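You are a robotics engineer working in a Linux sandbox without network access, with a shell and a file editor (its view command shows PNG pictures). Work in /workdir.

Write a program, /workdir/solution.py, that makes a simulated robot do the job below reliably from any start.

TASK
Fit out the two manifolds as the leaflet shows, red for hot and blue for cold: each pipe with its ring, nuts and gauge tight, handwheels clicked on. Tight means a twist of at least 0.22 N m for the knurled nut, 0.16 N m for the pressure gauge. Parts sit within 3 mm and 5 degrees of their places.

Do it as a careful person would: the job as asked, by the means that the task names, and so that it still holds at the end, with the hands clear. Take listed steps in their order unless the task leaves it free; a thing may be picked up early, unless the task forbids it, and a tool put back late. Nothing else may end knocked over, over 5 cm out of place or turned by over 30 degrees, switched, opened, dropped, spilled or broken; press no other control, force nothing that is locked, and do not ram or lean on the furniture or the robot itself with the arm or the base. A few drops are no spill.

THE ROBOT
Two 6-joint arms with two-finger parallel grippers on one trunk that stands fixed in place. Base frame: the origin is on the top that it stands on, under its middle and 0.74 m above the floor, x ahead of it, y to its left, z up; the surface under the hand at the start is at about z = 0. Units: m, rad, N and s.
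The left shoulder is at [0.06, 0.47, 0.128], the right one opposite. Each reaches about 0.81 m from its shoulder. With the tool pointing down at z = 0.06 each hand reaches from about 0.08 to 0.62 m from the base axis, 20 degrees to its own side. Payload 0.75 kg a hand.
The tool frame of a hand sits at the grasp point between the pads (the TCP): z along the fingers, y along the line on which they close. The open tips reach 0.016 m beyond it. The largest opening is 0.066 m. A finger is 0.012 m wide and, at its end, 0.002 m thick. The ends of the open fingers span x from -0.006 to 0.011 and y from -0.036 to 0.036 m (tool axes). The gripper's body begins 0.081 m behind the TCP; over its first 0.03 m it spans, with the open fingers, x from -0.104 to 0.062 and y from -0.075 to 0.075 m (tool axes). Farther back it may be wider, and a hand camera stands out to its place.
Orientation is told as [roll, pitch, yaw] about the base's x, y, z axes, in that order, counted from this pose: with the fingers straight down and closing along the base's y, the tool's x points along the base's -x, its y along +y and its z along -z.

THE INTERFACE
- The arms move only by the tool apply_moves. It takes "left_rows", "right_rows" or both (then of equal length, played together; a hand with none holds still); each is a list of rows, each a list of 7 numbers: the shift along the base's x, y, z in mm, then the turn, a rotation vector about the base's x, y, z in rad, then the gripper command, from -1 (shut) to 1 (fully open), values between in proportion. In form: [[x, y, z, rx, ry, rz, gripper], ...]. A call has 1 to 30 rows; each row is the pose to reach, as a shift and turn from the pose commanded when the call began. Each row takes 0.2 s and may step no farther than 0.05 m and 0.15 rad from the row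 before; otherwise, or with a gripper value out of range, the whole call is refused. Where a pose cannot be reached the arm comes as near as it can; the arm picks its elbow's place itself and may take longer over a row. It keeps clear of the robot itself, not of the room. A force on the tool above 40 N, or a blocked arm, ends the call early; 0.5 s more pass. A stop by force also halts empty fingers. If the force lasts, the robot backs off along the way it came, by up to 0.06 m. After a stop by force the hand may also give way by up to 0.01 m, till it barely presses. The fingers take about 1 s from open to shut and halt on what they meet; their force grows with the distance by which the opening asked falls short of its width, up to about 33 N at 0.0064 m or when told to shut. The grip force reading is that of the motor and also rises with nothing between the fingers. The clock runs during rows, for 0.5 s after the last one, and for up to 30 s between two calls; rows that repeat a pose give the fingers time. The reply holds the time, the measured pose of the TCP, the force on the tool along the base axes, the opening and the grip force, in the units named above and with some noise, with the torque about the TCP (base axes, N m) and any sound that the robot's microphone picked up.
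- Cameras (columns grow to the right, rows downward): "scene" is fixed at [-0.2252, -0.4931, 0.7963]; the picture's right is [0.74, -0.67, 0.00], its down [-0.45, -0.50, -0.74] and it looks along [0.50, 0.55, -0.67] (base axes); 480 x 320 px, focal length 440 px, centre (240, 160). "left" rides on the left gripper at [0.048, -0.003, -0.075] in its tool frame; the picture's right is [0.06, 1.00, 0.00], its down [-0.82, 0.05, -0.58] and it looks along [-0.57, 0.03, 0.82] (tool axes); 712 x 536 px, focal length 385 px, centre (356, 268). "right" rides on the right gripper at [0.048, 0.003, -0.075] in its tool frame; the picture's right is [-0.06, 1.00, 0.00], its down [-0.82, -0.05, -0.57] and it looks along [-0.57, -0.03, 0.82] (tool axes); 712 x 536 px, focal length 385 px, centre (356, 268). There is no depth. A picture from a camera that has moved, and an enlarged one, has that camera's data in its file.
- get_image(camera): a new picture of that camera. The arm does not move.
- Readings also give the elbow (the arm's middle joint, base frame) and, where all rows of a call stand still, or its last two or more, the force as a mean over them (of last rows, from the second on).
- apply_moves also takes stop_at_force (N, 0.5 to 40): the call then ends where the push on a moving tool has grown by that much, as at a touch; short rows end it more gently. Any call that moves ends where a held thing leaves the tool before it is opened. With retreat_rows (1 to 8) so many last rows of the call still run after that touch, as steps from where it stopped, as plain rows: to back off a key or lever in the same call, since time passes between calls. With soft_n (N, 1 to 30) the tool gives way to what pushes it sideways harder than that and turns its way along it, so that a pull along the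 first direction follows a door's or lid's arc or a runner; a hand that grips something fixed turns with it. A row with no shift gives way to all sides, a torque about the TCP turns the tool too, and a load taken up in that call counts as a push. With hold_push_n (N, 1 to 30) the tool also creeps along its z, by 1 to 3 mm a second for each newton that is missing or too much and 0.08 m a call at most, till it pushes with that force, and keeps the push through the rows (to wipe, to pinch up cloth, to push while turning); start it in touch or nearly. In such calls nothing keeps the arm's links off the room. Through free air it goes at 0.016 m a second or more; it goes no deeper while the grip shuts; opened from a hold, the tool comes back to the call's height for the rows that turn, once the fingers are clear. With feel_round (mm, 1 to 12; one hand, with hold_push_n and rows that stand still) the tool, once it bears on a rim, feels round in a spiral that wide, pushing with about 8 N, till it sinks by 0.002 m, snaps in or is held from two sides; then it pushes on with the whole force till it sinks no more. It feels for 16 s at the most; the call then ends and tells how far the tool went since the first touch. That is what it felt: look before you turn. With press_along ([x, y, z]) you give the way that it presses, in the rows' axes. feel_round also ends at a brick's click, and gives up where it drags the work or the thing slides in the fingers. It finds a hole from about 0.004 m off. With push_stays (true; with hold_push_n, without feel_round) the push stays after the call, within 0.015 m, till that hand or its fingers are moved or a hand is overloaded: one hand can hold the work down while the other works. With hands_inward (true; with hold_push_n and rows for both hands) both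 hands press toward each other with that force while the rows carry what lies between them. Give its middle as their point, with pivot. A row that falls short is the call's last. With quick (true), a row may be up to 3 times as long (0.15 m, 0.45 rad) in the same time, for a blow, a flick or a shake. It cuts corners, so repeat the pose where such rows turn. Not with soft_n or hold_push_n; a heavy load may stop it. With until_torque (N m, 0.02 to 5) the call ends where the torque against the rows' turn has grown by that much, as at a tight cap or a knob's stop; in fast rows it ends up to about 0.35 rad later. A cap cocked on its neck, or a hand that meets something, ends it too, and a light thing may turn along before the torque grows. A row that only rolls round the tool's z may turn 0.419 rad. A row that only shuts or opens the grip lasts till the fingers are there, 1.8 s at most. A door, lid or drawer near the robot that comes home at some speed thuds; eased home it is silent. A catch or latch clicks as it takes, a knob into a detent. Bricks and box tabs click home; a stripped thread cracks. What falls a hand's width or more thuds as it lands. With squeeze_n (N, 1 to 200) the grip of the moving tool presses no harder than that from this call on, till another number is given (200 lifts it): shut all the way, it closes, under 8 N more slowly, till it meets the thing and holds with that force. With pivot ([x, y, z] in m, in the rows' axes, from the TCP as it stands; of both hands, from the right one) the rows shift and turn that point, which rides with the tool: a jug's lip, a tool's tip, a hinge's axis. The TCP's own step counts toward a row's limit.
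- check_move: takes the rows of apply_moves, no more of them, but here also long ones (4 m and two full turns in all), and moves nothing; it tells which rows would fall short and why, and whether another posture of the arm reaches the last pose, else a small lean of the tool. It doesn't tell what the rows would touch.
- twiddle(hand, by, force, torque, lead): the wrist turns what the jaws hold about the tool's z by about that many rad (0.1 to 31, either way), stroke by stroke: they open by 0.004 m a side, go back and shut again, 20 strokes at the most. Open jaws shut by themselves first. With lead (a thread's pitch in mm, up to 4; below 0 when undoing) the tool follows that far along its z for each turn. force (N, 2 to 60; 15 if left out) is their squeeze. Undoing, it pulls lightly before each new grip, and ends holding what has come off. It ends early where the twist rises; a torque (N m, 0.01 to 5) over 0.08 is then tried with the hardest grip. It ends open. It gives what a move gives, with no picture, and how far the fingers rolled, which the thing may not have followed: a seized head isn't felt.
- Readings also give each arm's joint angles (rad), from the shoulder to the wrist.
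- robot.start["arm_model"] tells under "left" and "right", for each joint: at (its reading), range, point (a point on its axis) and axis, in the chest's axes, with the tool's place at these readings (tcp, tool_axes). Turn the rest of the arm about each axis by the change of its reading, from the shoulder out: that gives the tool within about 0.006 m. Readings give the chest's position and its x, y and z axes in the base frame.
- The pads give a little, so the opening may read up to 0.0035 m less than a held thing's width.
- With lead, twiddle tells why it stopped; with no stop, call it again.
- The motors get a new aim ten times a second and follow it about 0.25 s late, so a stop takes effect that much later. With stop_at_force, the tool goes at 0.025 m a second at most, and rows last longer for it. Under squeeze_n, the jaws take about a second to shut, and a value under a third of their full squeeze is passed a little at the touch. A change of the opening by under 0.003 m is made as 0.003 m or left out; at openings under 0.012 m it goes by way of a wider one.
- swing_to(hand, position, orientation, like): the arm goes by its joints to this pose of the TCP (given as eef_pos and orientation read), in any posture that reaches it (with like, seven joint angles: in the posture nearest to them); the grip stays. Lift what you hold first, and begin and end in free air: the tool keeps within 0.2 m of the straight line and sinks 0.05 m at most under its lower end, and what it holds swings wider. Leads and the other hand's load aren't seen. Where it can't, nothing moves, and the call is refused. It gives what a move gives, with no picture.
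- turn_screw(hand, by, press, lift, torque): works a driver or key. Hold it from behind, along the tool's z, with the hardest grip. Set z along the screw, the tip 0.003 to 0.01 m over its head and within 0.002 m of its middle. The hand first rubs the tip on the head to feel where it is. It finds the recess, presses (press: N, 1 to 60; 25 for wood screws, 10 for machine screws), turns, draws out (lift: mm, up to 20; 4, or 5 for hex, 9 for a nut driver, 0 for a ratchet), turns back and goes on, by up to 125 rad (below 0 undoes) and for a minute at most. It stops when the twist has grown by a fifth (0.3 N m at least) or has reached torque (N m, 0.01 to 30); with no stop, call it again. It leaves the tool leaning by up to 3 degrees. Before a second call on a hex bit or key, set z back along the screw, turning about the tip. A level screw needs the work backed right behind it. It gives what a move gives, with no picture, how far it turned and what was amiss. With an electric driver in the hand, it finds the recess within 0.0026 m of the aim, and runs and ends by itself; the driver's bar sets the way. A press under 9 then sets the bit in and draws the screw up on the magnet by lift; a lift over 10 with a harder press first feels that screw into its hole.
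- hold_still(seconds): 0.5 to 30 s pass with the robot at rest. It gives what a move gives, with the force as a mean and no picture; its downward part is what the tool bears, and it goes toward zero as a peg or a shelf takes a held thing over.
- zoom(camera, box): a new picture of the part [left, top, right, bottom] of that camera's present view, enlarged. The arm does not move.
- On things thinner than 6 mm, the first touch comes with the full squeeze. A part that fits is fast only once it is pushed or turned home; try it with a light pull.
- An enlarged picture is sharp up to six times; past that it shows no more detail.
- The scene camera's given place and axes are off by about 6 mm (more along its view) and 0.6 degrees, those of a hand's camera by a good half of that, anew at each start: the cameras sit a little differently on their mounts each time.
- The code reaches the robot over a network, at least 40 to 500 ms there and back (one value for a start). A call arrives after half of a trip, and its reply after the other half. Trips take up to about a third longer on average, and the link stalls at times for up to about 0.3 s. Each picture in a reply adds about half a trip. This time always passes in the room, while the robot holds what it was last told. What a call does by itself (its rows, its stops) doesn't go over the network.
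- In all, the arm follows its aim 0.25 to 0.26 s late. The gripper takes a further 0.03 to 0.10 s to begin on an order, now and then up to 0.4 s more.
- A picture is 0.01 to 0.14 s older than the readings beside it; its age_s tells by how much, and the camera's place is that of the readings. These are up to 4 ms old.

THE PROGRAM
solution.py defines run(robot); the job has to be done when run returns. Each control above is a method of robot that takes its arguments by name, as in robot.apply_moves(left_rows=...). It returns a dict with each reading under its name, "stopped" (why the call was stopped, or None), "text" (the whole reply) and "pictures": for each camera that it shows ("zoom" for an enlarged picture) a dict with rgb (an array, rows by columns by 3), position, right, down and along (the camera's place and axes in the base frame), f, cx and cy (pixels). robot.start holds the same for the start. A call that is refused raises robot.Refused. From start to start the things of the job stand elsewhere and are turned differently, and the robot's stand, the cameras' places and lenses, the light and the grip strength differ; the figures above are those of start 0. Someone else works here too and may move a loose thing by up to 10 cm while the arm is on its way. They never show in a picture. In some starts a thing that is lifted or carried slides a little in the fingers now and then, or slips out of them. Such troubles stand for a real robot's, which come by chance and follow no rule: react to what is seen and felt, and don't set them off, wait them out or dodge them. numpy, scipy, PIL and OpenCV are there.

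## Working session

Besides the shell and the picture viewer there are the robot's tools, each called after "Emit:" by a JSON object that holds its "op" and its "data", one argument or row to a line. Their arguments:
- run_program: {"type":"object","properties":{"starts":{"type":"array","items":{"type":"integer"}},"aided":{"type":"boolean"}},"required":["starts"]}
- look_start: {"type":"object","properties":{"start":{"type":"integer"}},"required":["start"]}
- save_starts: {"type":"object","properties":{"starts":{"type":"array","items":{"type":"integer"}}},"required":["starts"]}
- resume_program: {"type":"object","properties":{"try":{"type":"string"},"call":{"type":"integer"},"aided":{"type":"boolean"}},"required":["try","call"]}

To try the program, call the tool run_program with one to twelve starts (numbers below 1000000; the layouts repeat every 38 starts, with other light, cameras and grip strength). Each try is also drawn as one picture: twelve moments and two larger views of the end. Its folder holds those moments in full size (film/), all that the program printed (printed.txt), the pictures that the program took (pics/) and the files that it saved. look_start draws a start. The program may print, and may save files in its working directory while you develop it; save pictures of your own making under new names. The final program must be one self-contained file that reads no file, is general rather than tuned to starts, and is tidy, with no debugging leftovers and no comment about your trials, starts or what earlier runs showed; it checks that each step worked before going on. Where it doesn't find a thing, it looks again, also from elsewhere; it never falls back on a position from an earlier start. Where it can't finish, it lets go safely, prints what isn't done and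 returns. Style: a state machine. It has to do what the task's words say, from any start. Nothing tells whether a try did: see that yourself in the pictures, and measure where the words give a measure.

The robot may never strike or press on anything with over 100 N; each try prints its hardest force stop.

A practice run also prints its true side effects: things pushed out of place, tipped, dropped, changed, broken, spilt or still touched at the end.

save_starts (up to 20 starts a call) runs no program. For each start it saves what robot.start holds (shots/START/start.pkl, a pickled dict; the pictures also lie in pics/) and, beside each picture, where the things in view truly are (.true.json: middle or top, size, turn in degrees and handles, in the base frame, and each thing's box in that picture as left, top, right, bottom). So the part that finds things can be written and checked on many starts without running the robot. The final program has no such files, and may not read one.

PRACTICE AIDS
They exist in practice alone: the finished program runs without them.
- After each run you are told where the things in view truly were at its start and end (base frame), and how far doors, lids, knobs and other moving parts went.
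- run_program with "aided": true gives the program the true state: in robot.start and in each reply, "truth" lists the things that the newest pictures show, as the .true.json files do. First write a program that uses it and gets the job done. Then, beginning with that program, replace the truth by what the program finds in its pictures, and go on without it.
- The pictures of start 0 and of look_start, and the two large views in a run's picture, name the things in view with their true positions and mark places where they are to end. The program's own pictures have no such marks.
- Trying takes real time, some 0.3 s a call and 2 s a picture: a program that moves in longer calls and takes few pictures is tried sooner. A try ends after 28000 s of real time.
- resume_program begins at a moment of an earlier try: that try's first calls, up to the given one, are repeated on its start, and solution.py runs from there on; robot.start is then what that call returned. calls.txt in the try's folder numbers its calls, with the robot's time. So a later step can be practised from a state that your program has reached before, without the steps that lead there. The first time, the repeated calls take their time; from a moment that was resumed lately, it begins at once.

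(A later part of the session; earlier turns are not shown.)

```bash
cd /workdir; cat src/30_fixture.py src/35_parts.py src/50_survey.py
```

```text
# ---------------------------------------------------------------- the plate with its manifolds, in its own frame

PLATE_HALF, PLATE_TOP = (0.095, 0.16), 0.012
TUBE_X, TUBE_Z, TUBE_RADIUS = {BLUE: -0.046, RED: 0.046}, 0.0424, 0.0157
TUBE_END, BANDS = {BLUE: -0.135, RED: -0.07}, {BLUE: (0.066, -0.076), RED: (0.066, -0.058)}
LABELS = {BLUE: (-0.091, -0.075, -0.027, 0.023), RED: (0.0383, 0.0543, -0.142, -0.092)}
PORT_Y, PORT_TOP = (0.03, -0.035), 0.0789
STEM_Y, STEM_TOP = 0.1, 0.0934
NIPPLE_Y, NIPPLE_TOP = -0.115, 0.0784


def manifold_shape():
    shape = Shape()
    shape.panel(-PLATE_HALF[0], PLATE_HALF[0], -PLATE_HALF[1], PLATE_HALF[1], PLATE_TOP, GREY, 8 * MM)
    for colour, x in TUBE_X.items():
        def on_tube(y, z=TUBE_Z):
            return np.array([x, y, z])

        shape.panel(*LABELS[colour], PLATE_TOP, colour, 4 * MM)
        shape.rod(on_tube(TUBE_END[colour] - 0.012), on_tube(0.125), TUBE_RADIUS)
        shape.rod(on_tube(0.123), on_tube(0.136), 0.021)
        shape.rod(on_tube(0.13), on_tube(0.16), 0.0107)
        shape.flanks(on_tube(0.138), on_tube(0.156), 0.0107, RED, 4)
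        stops = (0.127, *BANDS[colour], TUBE_END[colour] - 0.009)
        for high, low in zip(stops, stops[1:]):
            if high - low > 0.03:
                shape.flanks(on_tube(high - 0.009), on_tube(low + 0.009), TUBE_RADIUS, GOLD, int((high - low) / 0.006))
        for y, side in itertools.product(BANDS[colour], (1, -1)):
            shape.circle(on_tube(y + side * 0.00725), Y, 0.0159, colour, 24, (0, side))
        for y in PORT_Y:
            shape.circle(on_tube(y, PORT_TOP), Z, 0.0083, DARK, 24)
            shape.rod(on_tube(y), on_tube(y, PORT_TOP), 0.012)
        shape.circle(on_tube(STEM_Y, STEM_TOP), Z, 0.0034, ANY, 12)
        shape.rod(on_tube(STEM_Y), on_tube(STEM_Y, 0.074), 0.016)
        shape.rod(on_tube(STEM_Y), on_tube(STEM_Y, STEM_TOP), 0.0045)
    nipple = np.array([TUBE_X[BLUE], NIPPLE_Y, NIPPLE_TOP])
    shape.circle(nipple, Z, 0.0053, ANY, 16)
    shape.rod(nipple - 0.03 * Z, nipple - 0.008 * Z, 0.011)
    shape.rod(nipple - 0.03 * Z, nipple, 0.0055)
    return shape


def manifold_patches():
    """Places on the plate that have a telling colour."""
    patches = {GOLD: np.vstack([grid([x], np.linspace(TUBE_END[colour], 0.125, 9), [TUBE_Z])
                                for colour, x in TUBE_X.items()])}
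    for colour, x in TUBE_X.items():
        x0, x1, y0, y1 = LABELS[colour]
        patches[colour] = np.r_[grid([x - 0.006, x + 0.006], BANDS[colour], [TUBE_Z + 0.008]),
                                grid([(x0 + x1) / 2], [y0 + 0.01, y1 - 0.01], [PLATE_TOP])]
    return patches


MANIFOLDS, PATCHES = manifold_shape(), manifold_patches()


class ColourMatch:
    """Rates poses of the plate by how near its coloured patches come to pixels of their colours."""

    def __init__(self, view):
        self.view = view
        self.distances = {colour: cv2.distanceTransform(1 - view.paint(colour), cv2.DIST_L2, 3)
                          for colour in PATCHES}

    def rate(self, axes, origins, blur):
        total = 0
        for colour, places in PATCHES.items():
            pixels = self.view.pixel(np.einsum('nij,pj->npi', axes, places) + origins[:, None])
            near = 1 / (1 + (self.view.sample(self.distances[colour], pixels) / blur) ** 2)
            total = total + np.where(self.view.sees(pixels), near, 0.3).mean(1) / len(PATCHES)
        return total

    def anywhere(self, table, count=3):
        """The best few poses on the table, whose frame lies at 'table' in the camera."""
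        places = grid(np.arange(0.1, 0.7, 0.012), np.arange(-0.7, 0.7, 0.012), [0])
        yaws = np.arange(0, 2 * np.pi, np.pi / 24)
        rates = np.array([self.rate((table[:3, :3] @ about_z(yaw))[None], carry(table, places), 14) for yaw in yaws])
        return [table @ pose(about_z(yaws[k]), places[rates[k].argmax()]) for k in np.argsort(-rates.max(1))[:count]]

    def refine(self, T, spread):
        """Homes in on the best mix of the spread's nudges by drawing ever narrower samples."""
        random = np.random.default_rng(0)
        mean, cover = np.zeros(6), np.eye(6) * 2
        for blur in np.geomspace(20, 2, 14):
            z = random.multivariate_normal(mean, cover, 600)
            steps = z @ spread.T
            rates = self.rate(T[:3, :3] @ turn(steps[:, 3:]), carry(T, steps[:, :3]), blur) - 0.002 * norm(z) ** 2
            best = z[np.argsort(-rates)[:50]]
            mean, cover = best.mean(0), 0.3 * cover + 0.9 * np.cov(best.T)
        return mean


# ---------------------------------------------------------------- the loose parts, about their middles, z up

def pipe_shape(colour):
    shape = Shape()
    shape.outline(-0.0393, 0.0393, 0.008, colour, 16)
    shape.rod(-0.04 * Z, 0.04 * Z, 0.0076)
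    for end in (1, -1):
        shape.circle(0.04 * end * Z, Z, 0.0058, DARK, 20, facing=(0, 0.4 * end))
    return shape


def ring_shape():
    shape = Shape()
    shape.outline(-0.0045, 0.0045, 0.0112, COPPER, 48)
    shape.outline(-0.004, 0.004, 0.0084, COPPER, 24, bore=True)
    return shape


def nut_shape():
    """The nut is a mirror: it is grey only where it faces up, and takes the table's colour elsewhere."""
    shape = Shape()
    shape.rod(-0.0125 * Z, 0.0125 * Z, 0.0142)
    shape.rod(-0.0106 * Z, 0.01 * Z, 0.0165)
    shape.circle(0.0125 * Z, Z, 0.01475, GREY + ROUGH, 28, facing=(0, 0.4))
    shape.circle(0.0125 * Z, Z, 0.0086, GREY + ROUGH, 28, (-1, 0), (0, 0.4))
    shape.circle(-0.0125 * Z, Z, 0.016, GREY + ROUGH, 28, facing=(0, -0.4))
    shape.circle(0.0115 * Z, Z, 0.0157, GREY + ROUGH, 48, (0, 1), (0.75, 0))
    shape.circle(-0.012 * Z, Z, 0.0163, GREY + ROUGH, 48, (0, -1), (0.75, 0))
    for z, radius in ((0.0127, 0.00863), (0.0127, 0.01445), (0.01, 0.0165), (-0.0106, 0.0165)):
        shape.circle(z * Z, Z, radius, ANY, 28)
    for radius in (0.0135, 0.0157):
        shape.circle(-0.0127 * Z, Z, radius, ANY, 28, facing=(0, -0.05))
    return shape


def wheel_shape(colour):
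    shape = Shape(1.5 * MM)
    shape.rod(-0.0095 * Z, 0.0095 * Z, 0.019)
    shape.outline(-0.0094, 0.0058, 0.02125, colour, 64, ripple=0.00075)
    shape.circle(0.0097 * Z, Z, 0.0071, colour, 32, (-1, 0))
    shape.circle(-0.0097 * Z, Z, 0.0045, DARK, 32)
    return shape


def gauge_shape():
    shape = Shape(3.5 * MM)
    shape.rod(-0.001 * Z, 0.019 * Z, 0.0245)
    shape.rod(-0.019 * Z, 0 * Z, 0.011)
    shape.circle(0.0192 * Z, Z, 0.0238, LIGHT + ROUGH, 48)
    shape.circle(0.0205 * Z, Z, 0.02505, ANY, 48)
    shape.circle(0.0204 * Z, Z, 0.0218, ANY, 40)
    shape.circle(-0.0009 * Z, Z, 0.02475, DARK, 32, (1, -1))
    shape.flanks(0 * Z, 0.015 * Z, 0.025, DARK, 4)
    shape.outline(-0.019, -0.003, 0.0115, GOLD, 16)
    shape.circle(-0.0192 * Z, Z, 0.0062, DARK, 12)
    return shape


class Kind:
    """A kind of part. 'face' is how far up its axis its telling colour lies and 'pinch' how far up it is held.

    'width' is the opening that the gripper reads when it holds one. 'rests' are the ways it can lie, as its axis's
    lean and its middle's height; the first is the upright one. A 'two_way' part is the same either end up.
    'leans' are further ways, propped up by something. 'back' is the colour that shows when it has fallen over.
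    """

    def __init__(self, name, colour, shape, radius, half, face, pinch, width, rests, two_way=False, back=None):
        self.name, self.colour, self.shape, self.radius, self.half = name, colour, shape, radius, half
        self.face, self.pinch, self.width, self.two_way = face, pinch, width, two_way
        self.back = colour if back is None else back
        self.rests = [(np.radians(angle), height) for angle, height in rests]
        self.leans = [(angle, radius * np.sin(angle) + half * abs(np.cos(angle)))
                      for angle in np.radians([20, 40, 60, 75, 115, 135, 160][:4 if two_way else 7])]
        self.opening = min(width + 0.016, FULL_OPENING)


FULL_OPENING = 0.066
NAMES = {RED: 'red', BLUE: 'blue'}
PIPES = {colour: Kind(f'{name} pipe', colour, pipe_shape(colour), 0.008, 0.04, 0.01, 0.014, 0.0144,
                      [(0, 0.044), (90, 0.008)], two_way=True) for colour, name in NAMES.items()}
WHEELS = {colour: Kind(f'{name} handwheel', colour, wheel_shape(colour), 0.022, 0.0095, 0.003, 0.001, 0.041,
                       [(0, 0.0095), (70, 0.023), (180, 0.0095)]) for colour, name in NAMES.items()}
RING = Kind('ring', COPPER, ring_shape(), 0.0112, 0.0045, 0, 0.002, 0.021, [(0, 0.0045), (90, 0.0112)], two_way=True)
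NUT = Kind('nut', GREY, nut_shape(), 0.0165, 0.0125, 0.0125, -0.002, 0.0315, [(0, 0.0125), (90, 0.0165), (180, 0.0125)])
GAUGE = Kind('gauge', LIGHT, gauge_shape(), 0.025, 0.019, 0.019, 0.005, 0.0485,
             [(0, 0.019), (54, 0.021), (90, 0.025), (180, 0.019)], back=DARK)


class Seat:
    """Where on the plate a part goes.

    The heights are those of the part's foot: where it meets the seat, where it may catch on its way down,
    where it lands and where it is home. 'twist' is the torque to read when a threaded part is tight,
    and 'tips' the fingertips' height while they turn it.
    """

    def __init__(self, kind, manifold, y, meets, catches, lands, home, twist=0.0):
        self.kind, self.manifold, self.place = kind, manifold, (TUBE_X[manifold], y)
        self.meets, self.catches, self.lands, self.home, self.twist = meets, catches, lands, home, twist
        self.on_pipe, self.clicks = kind in (RING, NUT), kind in WHEELS.values()
        self.tips = lands + kind.half + kind.pinch - 0.004
        self.rise, self.aside = meets - lands + 0.015, (kind.radius + 0.016) * self.on_pipe
        self.name = f'{kind.name} on the {"hot" if manifold == RED else "cold"} manifold'


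PORTS = list(itertools.product((RED, BLUE), PORT_Y[::-1]))
SEATS = ([Seat(PIPES[colour], colour, y, 0.08, 0.08, 0.06, 0.06) for colour, y in PORTS]
         + [Seat(RING, colour, y, 0.14, 0.14, 0.08, 0.08) for colour, y in PORTS]
         + [Seat(NUT, colour, y, 0.14, 0.124, 0.075, 0.0697, twist=0.37) for colour, y in PORTS]
         + [Seat(WHEELS[colour], colour, STEM_Y, 0.094, 0.094, 0.081, 0.08) for colour in (RED, BLUE)]
         + [Seat(GAUGE, BLUE, NIPPLE_Y, 0.079, 0.079, 0.073, 0.068, twist=0.29)])


# ---------------------------------------------------------------- calibration

class Calibration:
    """Finds the plate's pose and both arms' errors from every sight of the plate so far."""
    UNEXPLAINED = np.diag([0.5 * MM] * 3 + [0.002] * 3) ** 2

    def __init__(self, arms):
        self.arms, self.sights, self.place = arms, [], None
        self.spread = np.r_[0.2, 0.2, 1, np.tile(Arm.ERROR_SPREAD, len(arms))]
        self.cover = np.diag(self.spread ** 2)

    @property
    def plate(self):
        return pose(about_z(self.place[2]), (*self.place[:2], 0))

    def count(self, arm):
        return sum(sight[0] is arm for sight in self.sights)

    def predict(self, arm, q):
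        """The tool's pose in the plate's frame, and how each of the unknowns nudges it."""
        tool, effects = arm.modelled(q)
        tool = inverse(self.plate) @ tool
        J = np.zeros((6, len(self.spread)))
        J[:, :3] = -lever(inverse(tool))[:, [0, 1, 5]] @ about_z(-self.place[2])
        first = 3 + 13 * self.arms.index(arm)
        J[:, first:first + 13] = effects
        return tool, J

    def solve(self):
        for _ in range(3):
            values = np.r_[0, 0, 0, np.concatenate([arm.errors for arm in self.arms])]
            H, pull = np.diag(self.spread ** -2.0), -values / self.spread ** 2
            for arm, q, seen, certainty in self.sights:
                tool, J = self.predict(arm, q)
                miss = gap(tool, seen)
                weighed = J.T @ certainty / (1 + miss @ certainty @ miss / 40)
                H, pull = H + weighed @ J, pull + weighed @ miss
            self.cover = np.linalg.inv(H)
            step = self.cover @ pull
            self.place = self.place + step[:3]
            for k, arm in enumerate(self.arms):
                arm.errors = arm.errors + step[3 + 13 * k:16 + 13 * k]

    def doubt(self, arm, q):
        """The covariance of the tool's nudge against the plate."""
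        J = self.predict(arm, q)[1]
        return J @ self.cover @ J.T + self.UNEXPLAINED

    @staticmethod
    def hunt(view, match, T, spread, rods=()):
        """Fits the plate from where its colours lie, and from places around that until a fit is good."""
        start, fits = match.refine(T, spread), []
        for shift in [(0, 0), (1, 0), (-1, 0), (0, 1), (0, -1)]:
            step = np.linalg.solve(spread, np.r_[0.008 * np.array(shift), 0, 0, 0, 0])
            fits.append(view.fit(MANIFOLDS, T, spread, (14, 10, 8, 6, 4, 4, 3, 2, 2), rods, start + step))
            if not 0.15 < fits[-1].share < 0.6:
                break
        return max(fits, key=lambda fit: fit.found * fit.share)

    def search(self, view):
        """Looks for the plate all over a picture."""
        match, spread = ColourMatch(view), np.diag([0.015, 0.015, 0.015, 0.08, 0.08, 0.08])
        fits = [self.hunt(view, match, T, spread) for T in match.anywhere(inverse(view.eye))]
        return max(fits, key=lambda fit: fit.found * fit.share)

    def track(self, view, rods):
        """Looks for the plate where it should be."""
        tool = self.predict(view.arm, view.q)[0]
        T = inverse(tool @ view.arm.camera.mount)
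        spread = 2 * lever(tool) @ np.linalg.cholesky(self.doubt(view.arm, view.q))
        fit = view.fit(MANIFOLDS, T, spread, (10, 8, 6, 4, 3, 2, 2), rods)
        if 0 < fit.share < 0.6 and self.count(view.arm) < 5:
            fit = max(fit, self.hunt(view, ColourMatch(view), T, spread, rods), key=lambda f: f.found * f.share)
        return fit

    def sight(self, view, rods=()):
        """Learns from the plate in a picture; 'rods' are what may hide it. Tells whether it was seen."""
        arm = view.arm
        fit = self.search(view) if self.place is None else self.track(view, rods)
        if fit.share < 0.5 or fit.found < (50 if self.count(arm) else 150):
            return False
        loose = np.diag([0.01] * 3 + [0.05] * 3)
        fit = view.fit(MANIFOLDS, fit.T, loose, (2, 2, 1.5), rods)
        seen = inverse(arm.camera.mount @ fit.T)
        if self.place is None:
            plate = view.eye @ fit.T
            self.place = np.r_[plate[:2, 3], np.arctan2(plate[1, 0], plate[0, 0])]
        to_tool = lever(inverse(seen))
        cover = to_tool @ np.linalg.inv(fit.certainty / 3 + np.linalg.inv(4 * loose ** 2)) @ to_tool.T
        miss = gap(self.predict(arm, view.q)[0], seen)
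        if self.count(arm) > 3 and miss @ np.linalg.solve(cover + self.doubt(arm, view.q), miss) > 100:
            return False
        certainty = np.linalg.inv(cover + self.UNEXPLAINED)
        self.sights.append((arm, view.q, seen, certainty))
        self.solve()
        arm.slack = self.UNEXPLAINED @ certainty @ gap(self.predict(arm, view.q)[0], seen)
        arm.slack_at = view.q
        locate(view)
        return True
```

```bash
cd /workdir; cat src/55_table.py src/60_plan.py
```

```text
# ---------------------------------------------------------------- the table and what stands on it

class Part:
    def __init__(self, kind, T, score=1.0):
        self.kind, self.T, self.score = kind, T, score

    @property
    def at(self):
        return self.T[:3, 3]

    @property
    def axis(self):
        return self.T[:3, 2]

    def rod(self):
        return self.at - self.kind.half * self.axis, self.at + self.kind.half * self.axis, self.kind.radius


def likeliest(parts):
    return sorted(parts, key=lambda part: -part.score)


def quality(view, eye, points):
    """How well a picture, were it taken from that pose, shows the points: best from near and from above."""
    seen = carry(inverse(eye), points)
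    distance = norm(seen)
    steepness = (eye[2, 3] - points[..., 2]) / distance
    return view.sees(view.pixel(seen)) * (seen[..., 2] > 0.04) * np.minimum(0.35 / distance, 1.5) * steepness ** 2


def disc(radius):
    return cv2.getStructuringElement(cv2.MORPH_ELLIPSE, (2 * radius + 1, 2 * radius + 1))


class Table:
    """Maps where bare wood was seen and which parts are where, and gives the heights that the hands must clear.

    'failed' are the tool's poses at which work on the present seat has gone wrong.
    """
    CELL, CORNER, SIZE = 0.003, np.array([-0.06, -0.72]), (290, 540)
    STEEPNESS, BLOCK_HEIGHT, TALLEST, ELBOW_ROOM, REACH = 2.5, 0.03, 0.22, 0.165, 0.7
    RACK_TOP, RACK_HALF = 0.022, (0.036, 0.026)

    def __init__(self, calibration):
        self.calibration, self.loose, self.mounted, self.failed = calibration, [], [], []
        self.cells = grid(*(self.CORNER[k] + self.CELL * np.arange(self.SIZE[k]) for k in (0, 1)), [0])
        self.seen, self.wood, self.warmth = np.zeros((3, len(self.cells)), np.float32)
        self.trodden, self.holes = np.zeros(self.SIZE, np.uint8), []
        self.ground = self.walls(self.trodden)

    def cell(self, points):
        return np.round((points[..., :2] - self.CORNER) / self.CELL).astype(int).clip(0, np.subtract(self.SIZE, 1))

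    def on_plate(self, points, margin=0.0):
        return np.all(abs(carry(inverse(self.calibration.plate), points)[..., :2]) < np.add(PLATE_HALF, margin), -1)

    def on_rack(self, points, margin=0.0):
        """The rack is known by the holes in which pipes were seen to stand."""
        if len(self.holes) < 2:
            return np.zeros(points.shape[:-1], bool)
        a, b = max(itertools.combinations(self.holes, 2), key=lambda pair: norm(pair[0] - pair[1]))
        along = about_z(np.arctan2(*(b - a)[1::-1]))
        offsets = abs((points - (a + b) / 2) @ along)[..., :2] - (norm(b - a) / 2, 0)
        return np.all(offsets < np.add(self.RACK_HALF, margin), -1)

    def floor(self, points):
        """The height of what a thing at each of these places lies on."""
        return np.maximum(PLATE_TOP * self.on_plate(points), self.RACK_TOP * self.on_rack(points))

    def floors(self, place, margin):
        """The heights of all that a thing at that place may rest on, if it reaches out so far."""
        return set(self.floor(place + np.r_[CIRCLE[::3] * margin, [0 * Z]]).tolist())

    def rods(self, but=None):
        parts = [part.rod() for part in self.loose + self.mounted if part is not but]
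        return moved_rods(self.calibration.plate, MANIFOLDS.rods) + parts

    def rods_around(self, place):
        """What may hide a part at that place: all but itself and what it sits on."""
        return [(a, b, radius) for a, b, radius in self.rods() if norm((a + b - 2 * place)[:2]) > 0.03]

    def walls(self, bare):
        """A wall may stand to either side, beyond the shoulders and the last bare wood."""
        y = self.cells[:, 1].reshape(self.SIZE)
        known = [arm.shoulder[1] + arm.sign * self.ELBOW_ROOM for arm in self.calibration.arms]
        known += y[0, bare.sum(0) > 15].tolist()
        return ((y < min(known)) | (y > max(known))).astype(np.float32)

    def survey(self, view):
        """Notes where a picture shows wood. Wooden blocks show by their warmer colour."""
        weight = quality(view, view.eye, self.cells)
        pixels = view.pixel(carry(inverse(view.eye), self.cells + 0.008 * Z))
        r, g, b = view.sample(cv2.blur(view.rgb, (3, 3)), pixels).T
        total = r + g + b + 8
        brown, red = (r - b) / total, (r - g) / total
        wood = weight * ((brown > 0.05) & (brown < 0.27) & (red > 0.015) & (red < 0.62 * brown) & (total > 50))
        self.seen += weight
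        if (wood > 0.3).sum() > 500:
            self.wood += wood
            self.warmth += wood * (brown + red - np.median((brown + red)[wood > 0.3]))

    def tread(self, part, margin):
        """Takes the table to be bare that far around a part."""
        ends = [self.cell(end)[::-1].tolist() for end in part.rod()[:2]]
        cv2.line(self.trodden, *ends, 1, 2 * int((part.kind.radius + margin) / self.CELL) + 1)

    def map(self):
        """Whatever is neither bare wood nor a known thing may rise steeply."""
        for part in self.loose:
            self.tread(part, 0.01)
            standing = part.kind in PIPES.values() and part.axis[2] > 0.99 and part.score > 0.6
            if standing and all(norm(part.at - hole) > 0.03 for hole in self.holes):
                self.holes.append(part.at.copy())
        known = self.on_plate(self.cells, 0.008) | self.on_rack(self.cells, 0.008) | (self.cells[:, 0] < 0.02)
        known |= self.on_plate(self.cells, 0.045) & self.on_rack(self.cells, 0.045)
        for arm in self.calibration.arms:
            known |= norm((self.cells - arm.shoulder)[:, :2]) < BASE_RADIUS + 0.03
        wood = (self.wood > np.maximum(0.25 * self.seen, 0.08)).reshape(self.SIZE)
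        bare = cv2.medianBlur(self.trodden | wood | known.reshape(self.SIZE), 5)
        bare = cv2.morphologyEx(bare, cv2.MORPH_OPEN, disc(2))
        _, regions, stats, _ = cv2.connectedComponentsWithStats(bare)
        bare &= stats[regions, cv2.CC_STAT_AREA] > 2000
        warm = (~known & (self.warmth > 0.055 * self.wood + 1e-3)).reshape(self.SIZE) & (1 - self.trodden)
        blocks = self.BLOCK_HEIGHT * cv2.morphologyEx(warm, cv2.MORPH_OPEN, disc(4))
        cones = np.minimum(self.STEEPNESS * self.CELL * cv2.distanceTransform(1 - bare, cv2.DIST_L2, 5), self.TALLEST)
        self.ground = np.maximum.reduce([cones, blocks, self.walls(bare & wood)]).astype(np.float32)

    def heights(self, but=None, spare=None):
        """The obstacles, but for one part and its floor, and for what stands upright within 2 cm of the place 'spare'."""
        floors = self.floor(self.cells).reshape(self.SIZE)
        heights = np.maximum(self.ground, floors * (floors > (self.floor(but.at) if but else 0)), dtype=np.float32)
        robot = [(arm.shoulder * (1, 1, 0), arm.shoulder * (1, 1, 0) + top * Z, radius) for arm in self.calibration.arms
                 for top, radius in ((0.027, BASE_RADIUS), (0.17, TURRET_RADIUS))] + [(0 * Z, Z, MAST_RADIUS)]
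        for a, b, radius in self.rods(but) + robot:
            if spare is None or max(norm((a - spare)[:2]), norm((b - spare)[:2])) > 0.02:
                stamp = np.zeros(self.SIZE, np.float32)
                top = max(a[2], b[2]) + radius * norm(unit(b - a)[:2])
                cv2.line(stamp, self.cell(a)[::-1].tolist(), self.cell(b)[::-1].tolist(), top, round(2 * radius / self.CELL))
                heights = np.maximum(heights, stamp)
        return heights

    # -- finding parts

    def rate(self, views, kind, T, reach, covers=()):
        """Tries shifts of a part along the table, and gives the one that most of its edges bear out."""
        rods = self.rods_around(T[:3, 3])
        rated = [(quality(view, view.eye, T[:3, 3]), view) for view in views]
        rated = sorted((item for item in rated if item[0] > 0.05), key=lambda item: -item[0])[:5]
        rated = [item for item in rated if not hidden(T[None, :3, 3], item[1].eye[:3, 3], rods)[0]]
        for step, count in ((reach / 5, 5), (reach / 15, 2)):
            shifts = grid(*[step * np.arange(-count, count + 1)] * 2, [0])
            shown, matched = np.full(len(shifts), 4.0), np.zeros(len(shifts))
            for weight, view in rated:
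                counts = view.match(kind.shape, inverse(view.eye) @ T, shifts @ view.eye[:3, :3], covers)
                shown, matched = shown + weight ** 2 * counts[0], matched + weight ** 2 * counts[1]
            scores = matched / shown
            T = shifted(T, shifts[np.argmax(scores + 0.1 * shown / shown.max() - 0.2 * norm(shifts))])
        return Part(kind, T, scores.max())

    def blobs(self, views, kind, colour, height):
        """Where patches of that colour and about the kind's size are, if they are at that height."""
        places, end = [], np.pi * kind.radius ** 2
        for view in views:
            _, _, stats, middles = cv2.connectedComponentsWithStats(view.paint(colour))
            rays = view.ray(middles) @ view.eye[:3, :3].T
            depths = (height - view.eye[2, 3]) / np.minimum(rays[:, 2], -1e-3)
            areas = stats[:, cv2.CC_STAT_AREA] * (depths / view.f) ** 2
            found = view.eye[:3, 3] + rays * depths[:, None]
            likely = (areas > 0.2 * end) & (areas < 2 * end + 8 * kind.radius * kind.half)
            near = np.min([norm((found - arm.shoulder)[:, :2]) for arm in self.calibration.arms], 0) < self.REACH
            for place in found[likely & near & (quality(view, view.eye, found) > 0.15)]:
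                if self.ground[tuple(self.cell(place))] < 0.07 and all(norm(place - other) > 0.007 for other in places):
                    places.append(place)
        return places

    @staticmethod
    def attitudes(kind, angle):
        """The axes of a part that leans at that angle, each way round."""
        count = int(12 * np.sin(angle) * (1 + kind.half / kind.radius) ** 0.5) * 2 or 1
        yaws = np.arange(count // 2 if kind.two_way and angle > 1.5 else count) * 2 * np.pi / count
        return [about_z(yaw) @ about_y(angle) for yaw in yaws]

    def spot(self, fresh, views, kind, rests):
        """All in the fresh views that may be a part of that kind lying in one of those ways, the likeliest first."""
        found = []
        for (angle, height), floor in itertools.product(rests, (0, PLATE_TOP, self.RACK_TOP)):
            colour, face = (kind.colour, kind.face) if angle < 1.2 else (kind.back, 0)
            for place in self.blobs(fresh, kind, colour, floor + height + face * np.cos(angle)):
                if floor in self.floors(place, 0.008 + kind.half * np.sin(angle)) and self.vacant(place):
                    found += [self.rate(views, kind, pose(axes, place - face * axes[:, 2]), 0.014)
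                              for axes in self.attitudes(kind, angle)]
        return likeliest(part for part in found if self.vacant(part.at))

    def vacant(self, place):
        return not hidden(place[None] * (1, 1, 0), place + Z, self.rods())[0]

    def examine(self, view, part, reach):
        """Fits a part in a close picture, within 'reach' of where it is thought to be."""
        rods = [rod for rod in self.rods(part) if norm(rod[0] + rod[1] - 2 * part.at) > 0.02]
        rough = self.rate([view], part.kind, part.T, reach, moved_rods(inverse(part.T), rods))
        upright = abs(part.axis[2]) > 0.99
        sway = 0.01 if upright else 0.15
        spread = np.diag([2 * MM, 2 * MM, 1.5 * MM, sway, sway, 0.2])
        spread[:3] = part.T[:3, :3].T @ spread[:3]
        fit = view.best_fit(part.kind.shape, inverse(view.eye) @ rough.T, spread, moved_rods(inverse(rough.T), rods))
        T = view.eye @ fit.T
        axes = part.T[:3, :3] if upright else about_z(np.arctan2(T[1, 2], T[0, 2])) @ about_y(lean(T[:3, 2]))
        return Part(part.kind, pose(axes, T[:3, 3]), (rough.score + fit.share) / 2)

    def identify(self, view, part):
        """Fits a part in a close picture. Unless it plainly stands upright, tries all the ways that it can lie."""
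        kind, found, guesses = part.kind, self.examine(view, part, 0.015), []
        if found.score > 0.65 and found.axis[2] > 0.99:
            return found
        for (angle, height), floor in itertools.product(kind.rests + kind.leans, self.floors(part.at, kind.half)):
            tries = [self.rate([view], kind, pose(axes, (*part.at[:2], floor + height)), 0.015)
                     for axes in self.attitudes(kind, angle)]
            guesses += likeliest(tries)[:2]
        other = likeliest(self.examine(view, guess, 0.005) for guess in likeliest(guesses)[:10])[0]
        return other if other.score > max(found.score + 0.05, 0.65) else found

    def seated(self, view, part):
        """Whether a part shows on its seat. A red pipe's edge on brass looks like a thin ring, so a ring's face must show."""
        found = self.examine(view, part, 0.003)
        if part.kind is not RING:
            return found.score > 0.5
        face = carry(found.T, np.r_[CIRCLE * 0.0103 + 0.0045 * Z, CIRCLE * 0.0112 + 0.002 * Z])
        rods = [found.rod(), (found.at, found.at + 0.056 * Z, 0.0085)]
        pixels = view.pixel(carry(inverse(view.eye), face[~hidden(face, view.eye[:3, 3], rods)]))
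        return found.score > 0.6 and view.sample(view.paint(COPPER), pixels).sum() > 0.53 * view.sees(pixels).sum()


# ---------------------------------------------------------------- planning

PINCH, TIPS = np.array([3.5, 0, 11]) * MM, 0.016
BODY = np.r_[grid(np.linspace(-0.104, 0.062, 15), np.linspace(-0.075, 0.075, 13), [-0.079]),
             grid(np.linspace(-0.104, 0.062, 5), np.linspace(-0.075, 0.075, 5), [-0.111]),
             grid([0.04, 0.068], [-0.022, 0, 0.022], [-0.066, -0.09])]
LINK = 0.035 * np.r_[np.eye(3), -np.eye(3)]
HAND_BALLS = np.array([(x, side * y, z, radius) for side in (1, -1) for x, y, z, radius in
                       ((2, 22, 4, 18), (-29, 25, -74, 27), (2, 30, -54, 37))]) * MM
STEEPEST, HOVER, HIGHEST, RELAY_COST = 1.05, 0.045, 0.32, 2.5


@functools.lru_cache(32)
def finger_points(opening):
    one = np.vstack([grid(np.linspace(max(-1.5 - 0.37 * t, -25), min(9 + 0.2 * t, 22), 3),
                          (0.1 * t, min(2 + 0.42 * t, 9 + 0.25 * t)), [-t]) for t in (0, 5, 10, 16, 24, 33, 43, 54, 66, 80)])
    one = one * MM + (0, opening / 2, TIPS)
    return np.r_[one, one * (1, -1, 1)]


def part_points(kind, hold):
    rim = CIRCLE[::3] * kind.radius
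    return carry(hold, np.r_[rim + kind.half * Z, rim - kind.half * Z])


def hold_at(kind, angle):
    """The pose in the tool of a part that is held with its axis at that angle to the fingers."""
    return pose(about_y(angle) @ DOWN, PINCH) @ pose(at=-kind.pinch * Z)


def tilt(tool):
    return lean(-tool[:3, 2])


def parking(arm):
    return pose(DOWN, arm.shoulder * (1, 1, 0) + (0.28, -0.03 * arm.sign, 0.3))


def hover_over(tool):
    return shifted(tool, HOVER * unit(Z - tool[:3, 2]))


def raised(tool, rise, aside=0.0):
    """The pose so much higher, and drawn back until a pipe under the held part is so far 'aside' of it for the camera."""
    ahead = tool[:3, 0] * (1, 1, 0)
    return shifted(tool, rise * Z - (aside and aside + 0.025 * tool[2, 0]) * ahead / (ahead @ ahead))


def leeway(arm, tool):
    """How much nearer the arm would let its hand come to its own base or to the mast."""
    balls = carry(tool, HAND_BALLS[:, :3])
    return min((norm(balls - centre) - HAND_BALLS[:, 3]).min() - radius
               for centre, radius in (((*arm.shoulder[:2], 0.054), 0.105), (0.042 * Z, 0.049)))


def ladder(arm, T, top):
    """Joint angles that lift the tool from T to that height, drawing it in or out where the arm needs that."""
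    rungs = []
    while T[2, 3] < top - 0.002:
        T = shifted(T, min(0.012 + 0.006 * len(rungs), 0.028, top - T[2, 3]) * Z)
        outward = unit((T[:3, 3] - arm.shoulder) * (1, 1, 0))
        choices = (shifted(T, k * MM * outward) for k in (0, -5, 5, -10, 10, -20, 20, -35, 35))
        T = next((choice for choice in choices if arm.reaches(choice)), None)
        if T is None:
            break
        rungs.append((T[2, 3], arm.joints(T)))
    return rungs


class Terrain:
    """A height map, and the poses and routes that keep a hand clear of it."""
    MARGINS = np.array([-3, -1, 0, 1, 2, 3, 5, 7, 10])

    def __init__(self, table, but=None, spare=None):
        self.table, self.heights = table, table.heights(but, spare)
        heights = np.where(self.heights > 0, self.heights, np.float32(-1))
        self.layers = np.array([(cv2.dilate if k > 0 else cv2.erode)(heights, disc(abs(k))) + k * table.CELL
                                for k in self.MARGINS.tolist()])

    def clearance(self, points):
        i, j = self.table.cell(points).T
        return np.r_[-6, self.MARGINS][(points[:, 2] > self.layers[:, i, j]).all(1).sum()] * self.table.CELL

    def crowding(self, arm, tool, fingers, passing=False):
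        """Near 0 with room to spare, 4 at a touch, more in a collision. Fingers need more room in passing."""
        q = arm.backward(tool)
        places = arm.chain(q)[0]
        corner = arm.shoulder + 0.3 * (about_z(q[0]) @ about_y(q[1]))[:, 2]
        links = np.r_[np.linspace(places[2], places[3], 7), [carry(tool, -0.15 * Z), corner]]
        body = np.r_[carry(tool, BODY), (links[:, None] + LINK).reshape(-1, 3)]
        fingers = carry(tool, fingers)
        wide = min(self.clearance(body), body[:, 2].min())
        if passing:
            return 4 * np.exp(-min(wide, self.clearance(fingers), fingers[:, 2].min()) / 0.007)
        return 4 * np.exp(-np.array([wide / 0.007, self.clearance(fingers) / 0.003, leeway(arm, tool) / 0.006])).sum()

    def route(self, arm, goal, fingers):
        """The joint path to a pose: straight up, across at the lowest height with room, straight down."""
        start = arm.tool()
        ups, downs = ([(T[2, 3], q)] + ladder(arm, T, HIGHEST) for T, q in ((start, arm.q), (goal, arm.joints(goal))))
        best = np.inf, None
        for height in np.arange(min(start[2, 3], goal[2, 3]), HIGHEST + 0.05, 0.025):
            up, down = ([q for _, q in rungs[:1 + sum(z < height - 0.004 for z, _ in rungs)]] for rungs in (ups, downs))
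            swing = np.linspace(up[-1], down[-1], int(abs((down[-1] - up[-1]) * (1, 1, 1, 0.5, 0.5, 0.2)).max() / 0.04) + 2)
            cost = sum(self.crowding(arm, arm.forward(q + arm.errors[:6]), fingers, True) - 0.054 for q in swing)
            if cost + 3 * height < best[0]:
                best = cost + 3 * height, up[1:] + up[-1:] + down[-1:] + down[::-1]
            if cost < 0.1:
                break
        return best[1]

    def rate(self, arm, tool, opening, *above):
        """The cost of working at a pose that is reached from the poses 'above'."""
        if tilt(tool) > STEEPEST or not (arm.reaches(tool, 0.06) and all(arm.reaches(T, 0.04) for T in above)):
            return np.inf
        q, fingers = arm.backward(tool), finger_points(opening)
        stretch = max(0.95 - min(arm.backward(T)[2] for T in (tool, *above)), 0) / 0.3
        failures = sum(norm(gap(tool, other) * (30, 30, 30, 1, 1, 1)) < 0.5 for other in self.table.failed)
        return (max(self.crowding(arm, T, fingers) for T in (tool, above[0])) + 1.5 * failures
                + 0.8 * tilt(tool) ** 2 + stretch ** 2 + 0.03 * q[5] ** 2 + 3 * max(abs(q[5]) - 2.5, 0))

    def grasps(self, arm, part):
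        """For each angle in the hand, the cheapest way to take a part: cost, tool pose and the part's pose in it."""
        kind, found = part.kind, []
        floor = self.table.floor(part.at)
        for angle in np.arange(-3, 3.01, 0.2):
            best = np.inf, None, None
            for flip, spin in itertools.product((np.eye(3), DOWN)[:1 + kind.two_way], SPINS):
                T = part.T @ pose(flip @ about_z(spin))
                tool = T @ inverse(hold_at(kind, angle))
                if tilt(tool) < STEEPEST and abs(tool[2, 1]) < 0.2:
                    lift = max(floor + MM - carry(tool, finger_points(kind.opening))[:, 2].min(), 0)
                    tool = shifted(tool, lift * Z)
                    cost = self.rate(arm, tool, kind.opening, hover_over(tool)) + (lift / 0.004) ** 2
                    if cost < best[0]:
                        best = cost, tool, inverse(tool) @ T
            if best[0] < np.inf:
                found.append(best)
        return found

    def placing(self, arm, kind, hold, middle, rise, aside=0.0):
        """The cheapest way to bring a held part down, its z up and its middle at a place: cost and tool pose."""
        tools = [pose(about_z(spin), middle) @ inverse(hold) for spin in SPINS]
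        return min(((self.rate(arm, tool, kind.opening, raised(tool, rise, aside), raised(tool, rise)), tool)
                    for tool in tools), key=lambda item: item[0])

    def clearings(self, mounter):
        """Free places on the table where the mounting arm can take a part from straight above, the best first."""
        room = cv2.distanceTransform((self.heights == 0).astype(np.uint8), cv2.DIST_L2, 5).ravel() * self.table.CELL
        cells = self.table.cells
        reach = norm((cells - mounter.shoulder)[:, :2])
        worth = np.minimum(room, 0.06) - 0.05 * norm(cells - self.table.calibration.plate[:3, 3])
        worth[(reach < 0.25) | (reach > 0.53) | (cells[:, 0] < 0.1) | (room < 0.035)] = -1
        places = []
        while len(places) < 12 and worth.max() > -1:
            places.append(cells[worth.argmax()])
            worth[norm(cells - places[-1]) < 0.05] = -1
        return places

    def setting_down(self, arm, part, hold, places):
        """The cheapest way to put a held part in one of the clearings, upright or more so than it lay: cost and tool pose."""
        best = np.inf, None
        for angle, height in part.kind.rests:
            righted = pose(about_y(angle * np.sign(hold[0, 2])) @ hold[:3, :3], hold[:3, 3])
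            if angle and angle > lean(part.axis) - 0.3 or tilt(righted) > STEEPEST:
                continue
            for rank, place in enumerate(places):
                extra = 0.1 * rank + RELAY_COST * angle
                if best[0] < extra + 0.8 * tilt(righted) ** 2 + 0.5:
                    break
                cost, tool = self.placing(arm, part.kind, righted, place + height * Z, HOVER)
                best = min(best, (cost + extra, tool), key=lambda item: item[0])
        return best


class Scout:
    """Picks the poses from which a hand's camera shows most of what has not been seen well yet."""

    def __init__(self, table, arms):
        self.table, self.cells = table, grid(np.arange(0, 0.72, 0.025), np.arange(-0.5, 0.8, 0.025), [0])
        self.lookouts = {arm: self.find_lookouts(arm) for arm in arms}
        self.shown = {arm: np.array([quality(arm.camera.sample, T @ arm.camera.mount, self.cells)
                                     for T in self.lookouts[arm]], np.float32) for arm in arms}
        self.focus(np.zeros(3), 1)

    @staticmethod
    def find_lookouts(arm):
        found = []
        for heading, reach, pitch, roll in grid(np.radians(np.arange(-75, 16, 15)) * arm.sign, [0.24, 0.32, 0.4, 0.47],
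                                                [-0.3, 0, 0.3], [-2.6, -1.5, 0, 1.5, 2.6]):
            T = pose(about_z(heading) @ about_y(-pitch) @ about_z(roll) @ DOWN,
                     arm.shoulder * (1, 1, 0) + about_z(heading) @ (reach, 0, 0.28))
            if arm.reaches(T, 0.1):
                found.append(T)
        return found

    def focus(self, centre, radius):
        """Forgets the pictures so far, and wants to see the table around a place."""
        self.need = 1 / (1 + (norm((self.cells - centre)[:, :2]) / radius) ** 4)
        self.views, self.used, self.rounds = [], 0, 0

    def best(self, arm, terrain, need):
        """The gain and the pose of the arm's best lookout that is clear of the terrain."""
        gains = self.shown[arm] @ need
        for k, T in enumerate(self.lookouts[arm]):
            gains[k] *= 1 - 0.03 * abs(arm.backward(T) - arm.q).sum()
            gains[k] *= all(view.arm is not arm or norm(gap(view.eye, T @ arm.camera.mount) * (8, 8, 8, 1, 1, 1)) > 0.4
                            for view in self.views)
        for k in np.argsort(-gains):
            if terrain.crowding(arm, self.lookouts[arm][k], finger_points(FULL_OPENING), True) < 0.3:
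                return gains[k], self.lookouts[arm][k]
        raise Halt('no lookout is clear')

    def note(self, view):
        self.views.append(view)
        shown = ~hidden(self.cells + 0.015 * Z, view.eye[:3, 3], self.table.rods())
        self.need *= 1 - 0.6 * shown * np.minimum(quality(view, view.eye, self.cells), 1)
```

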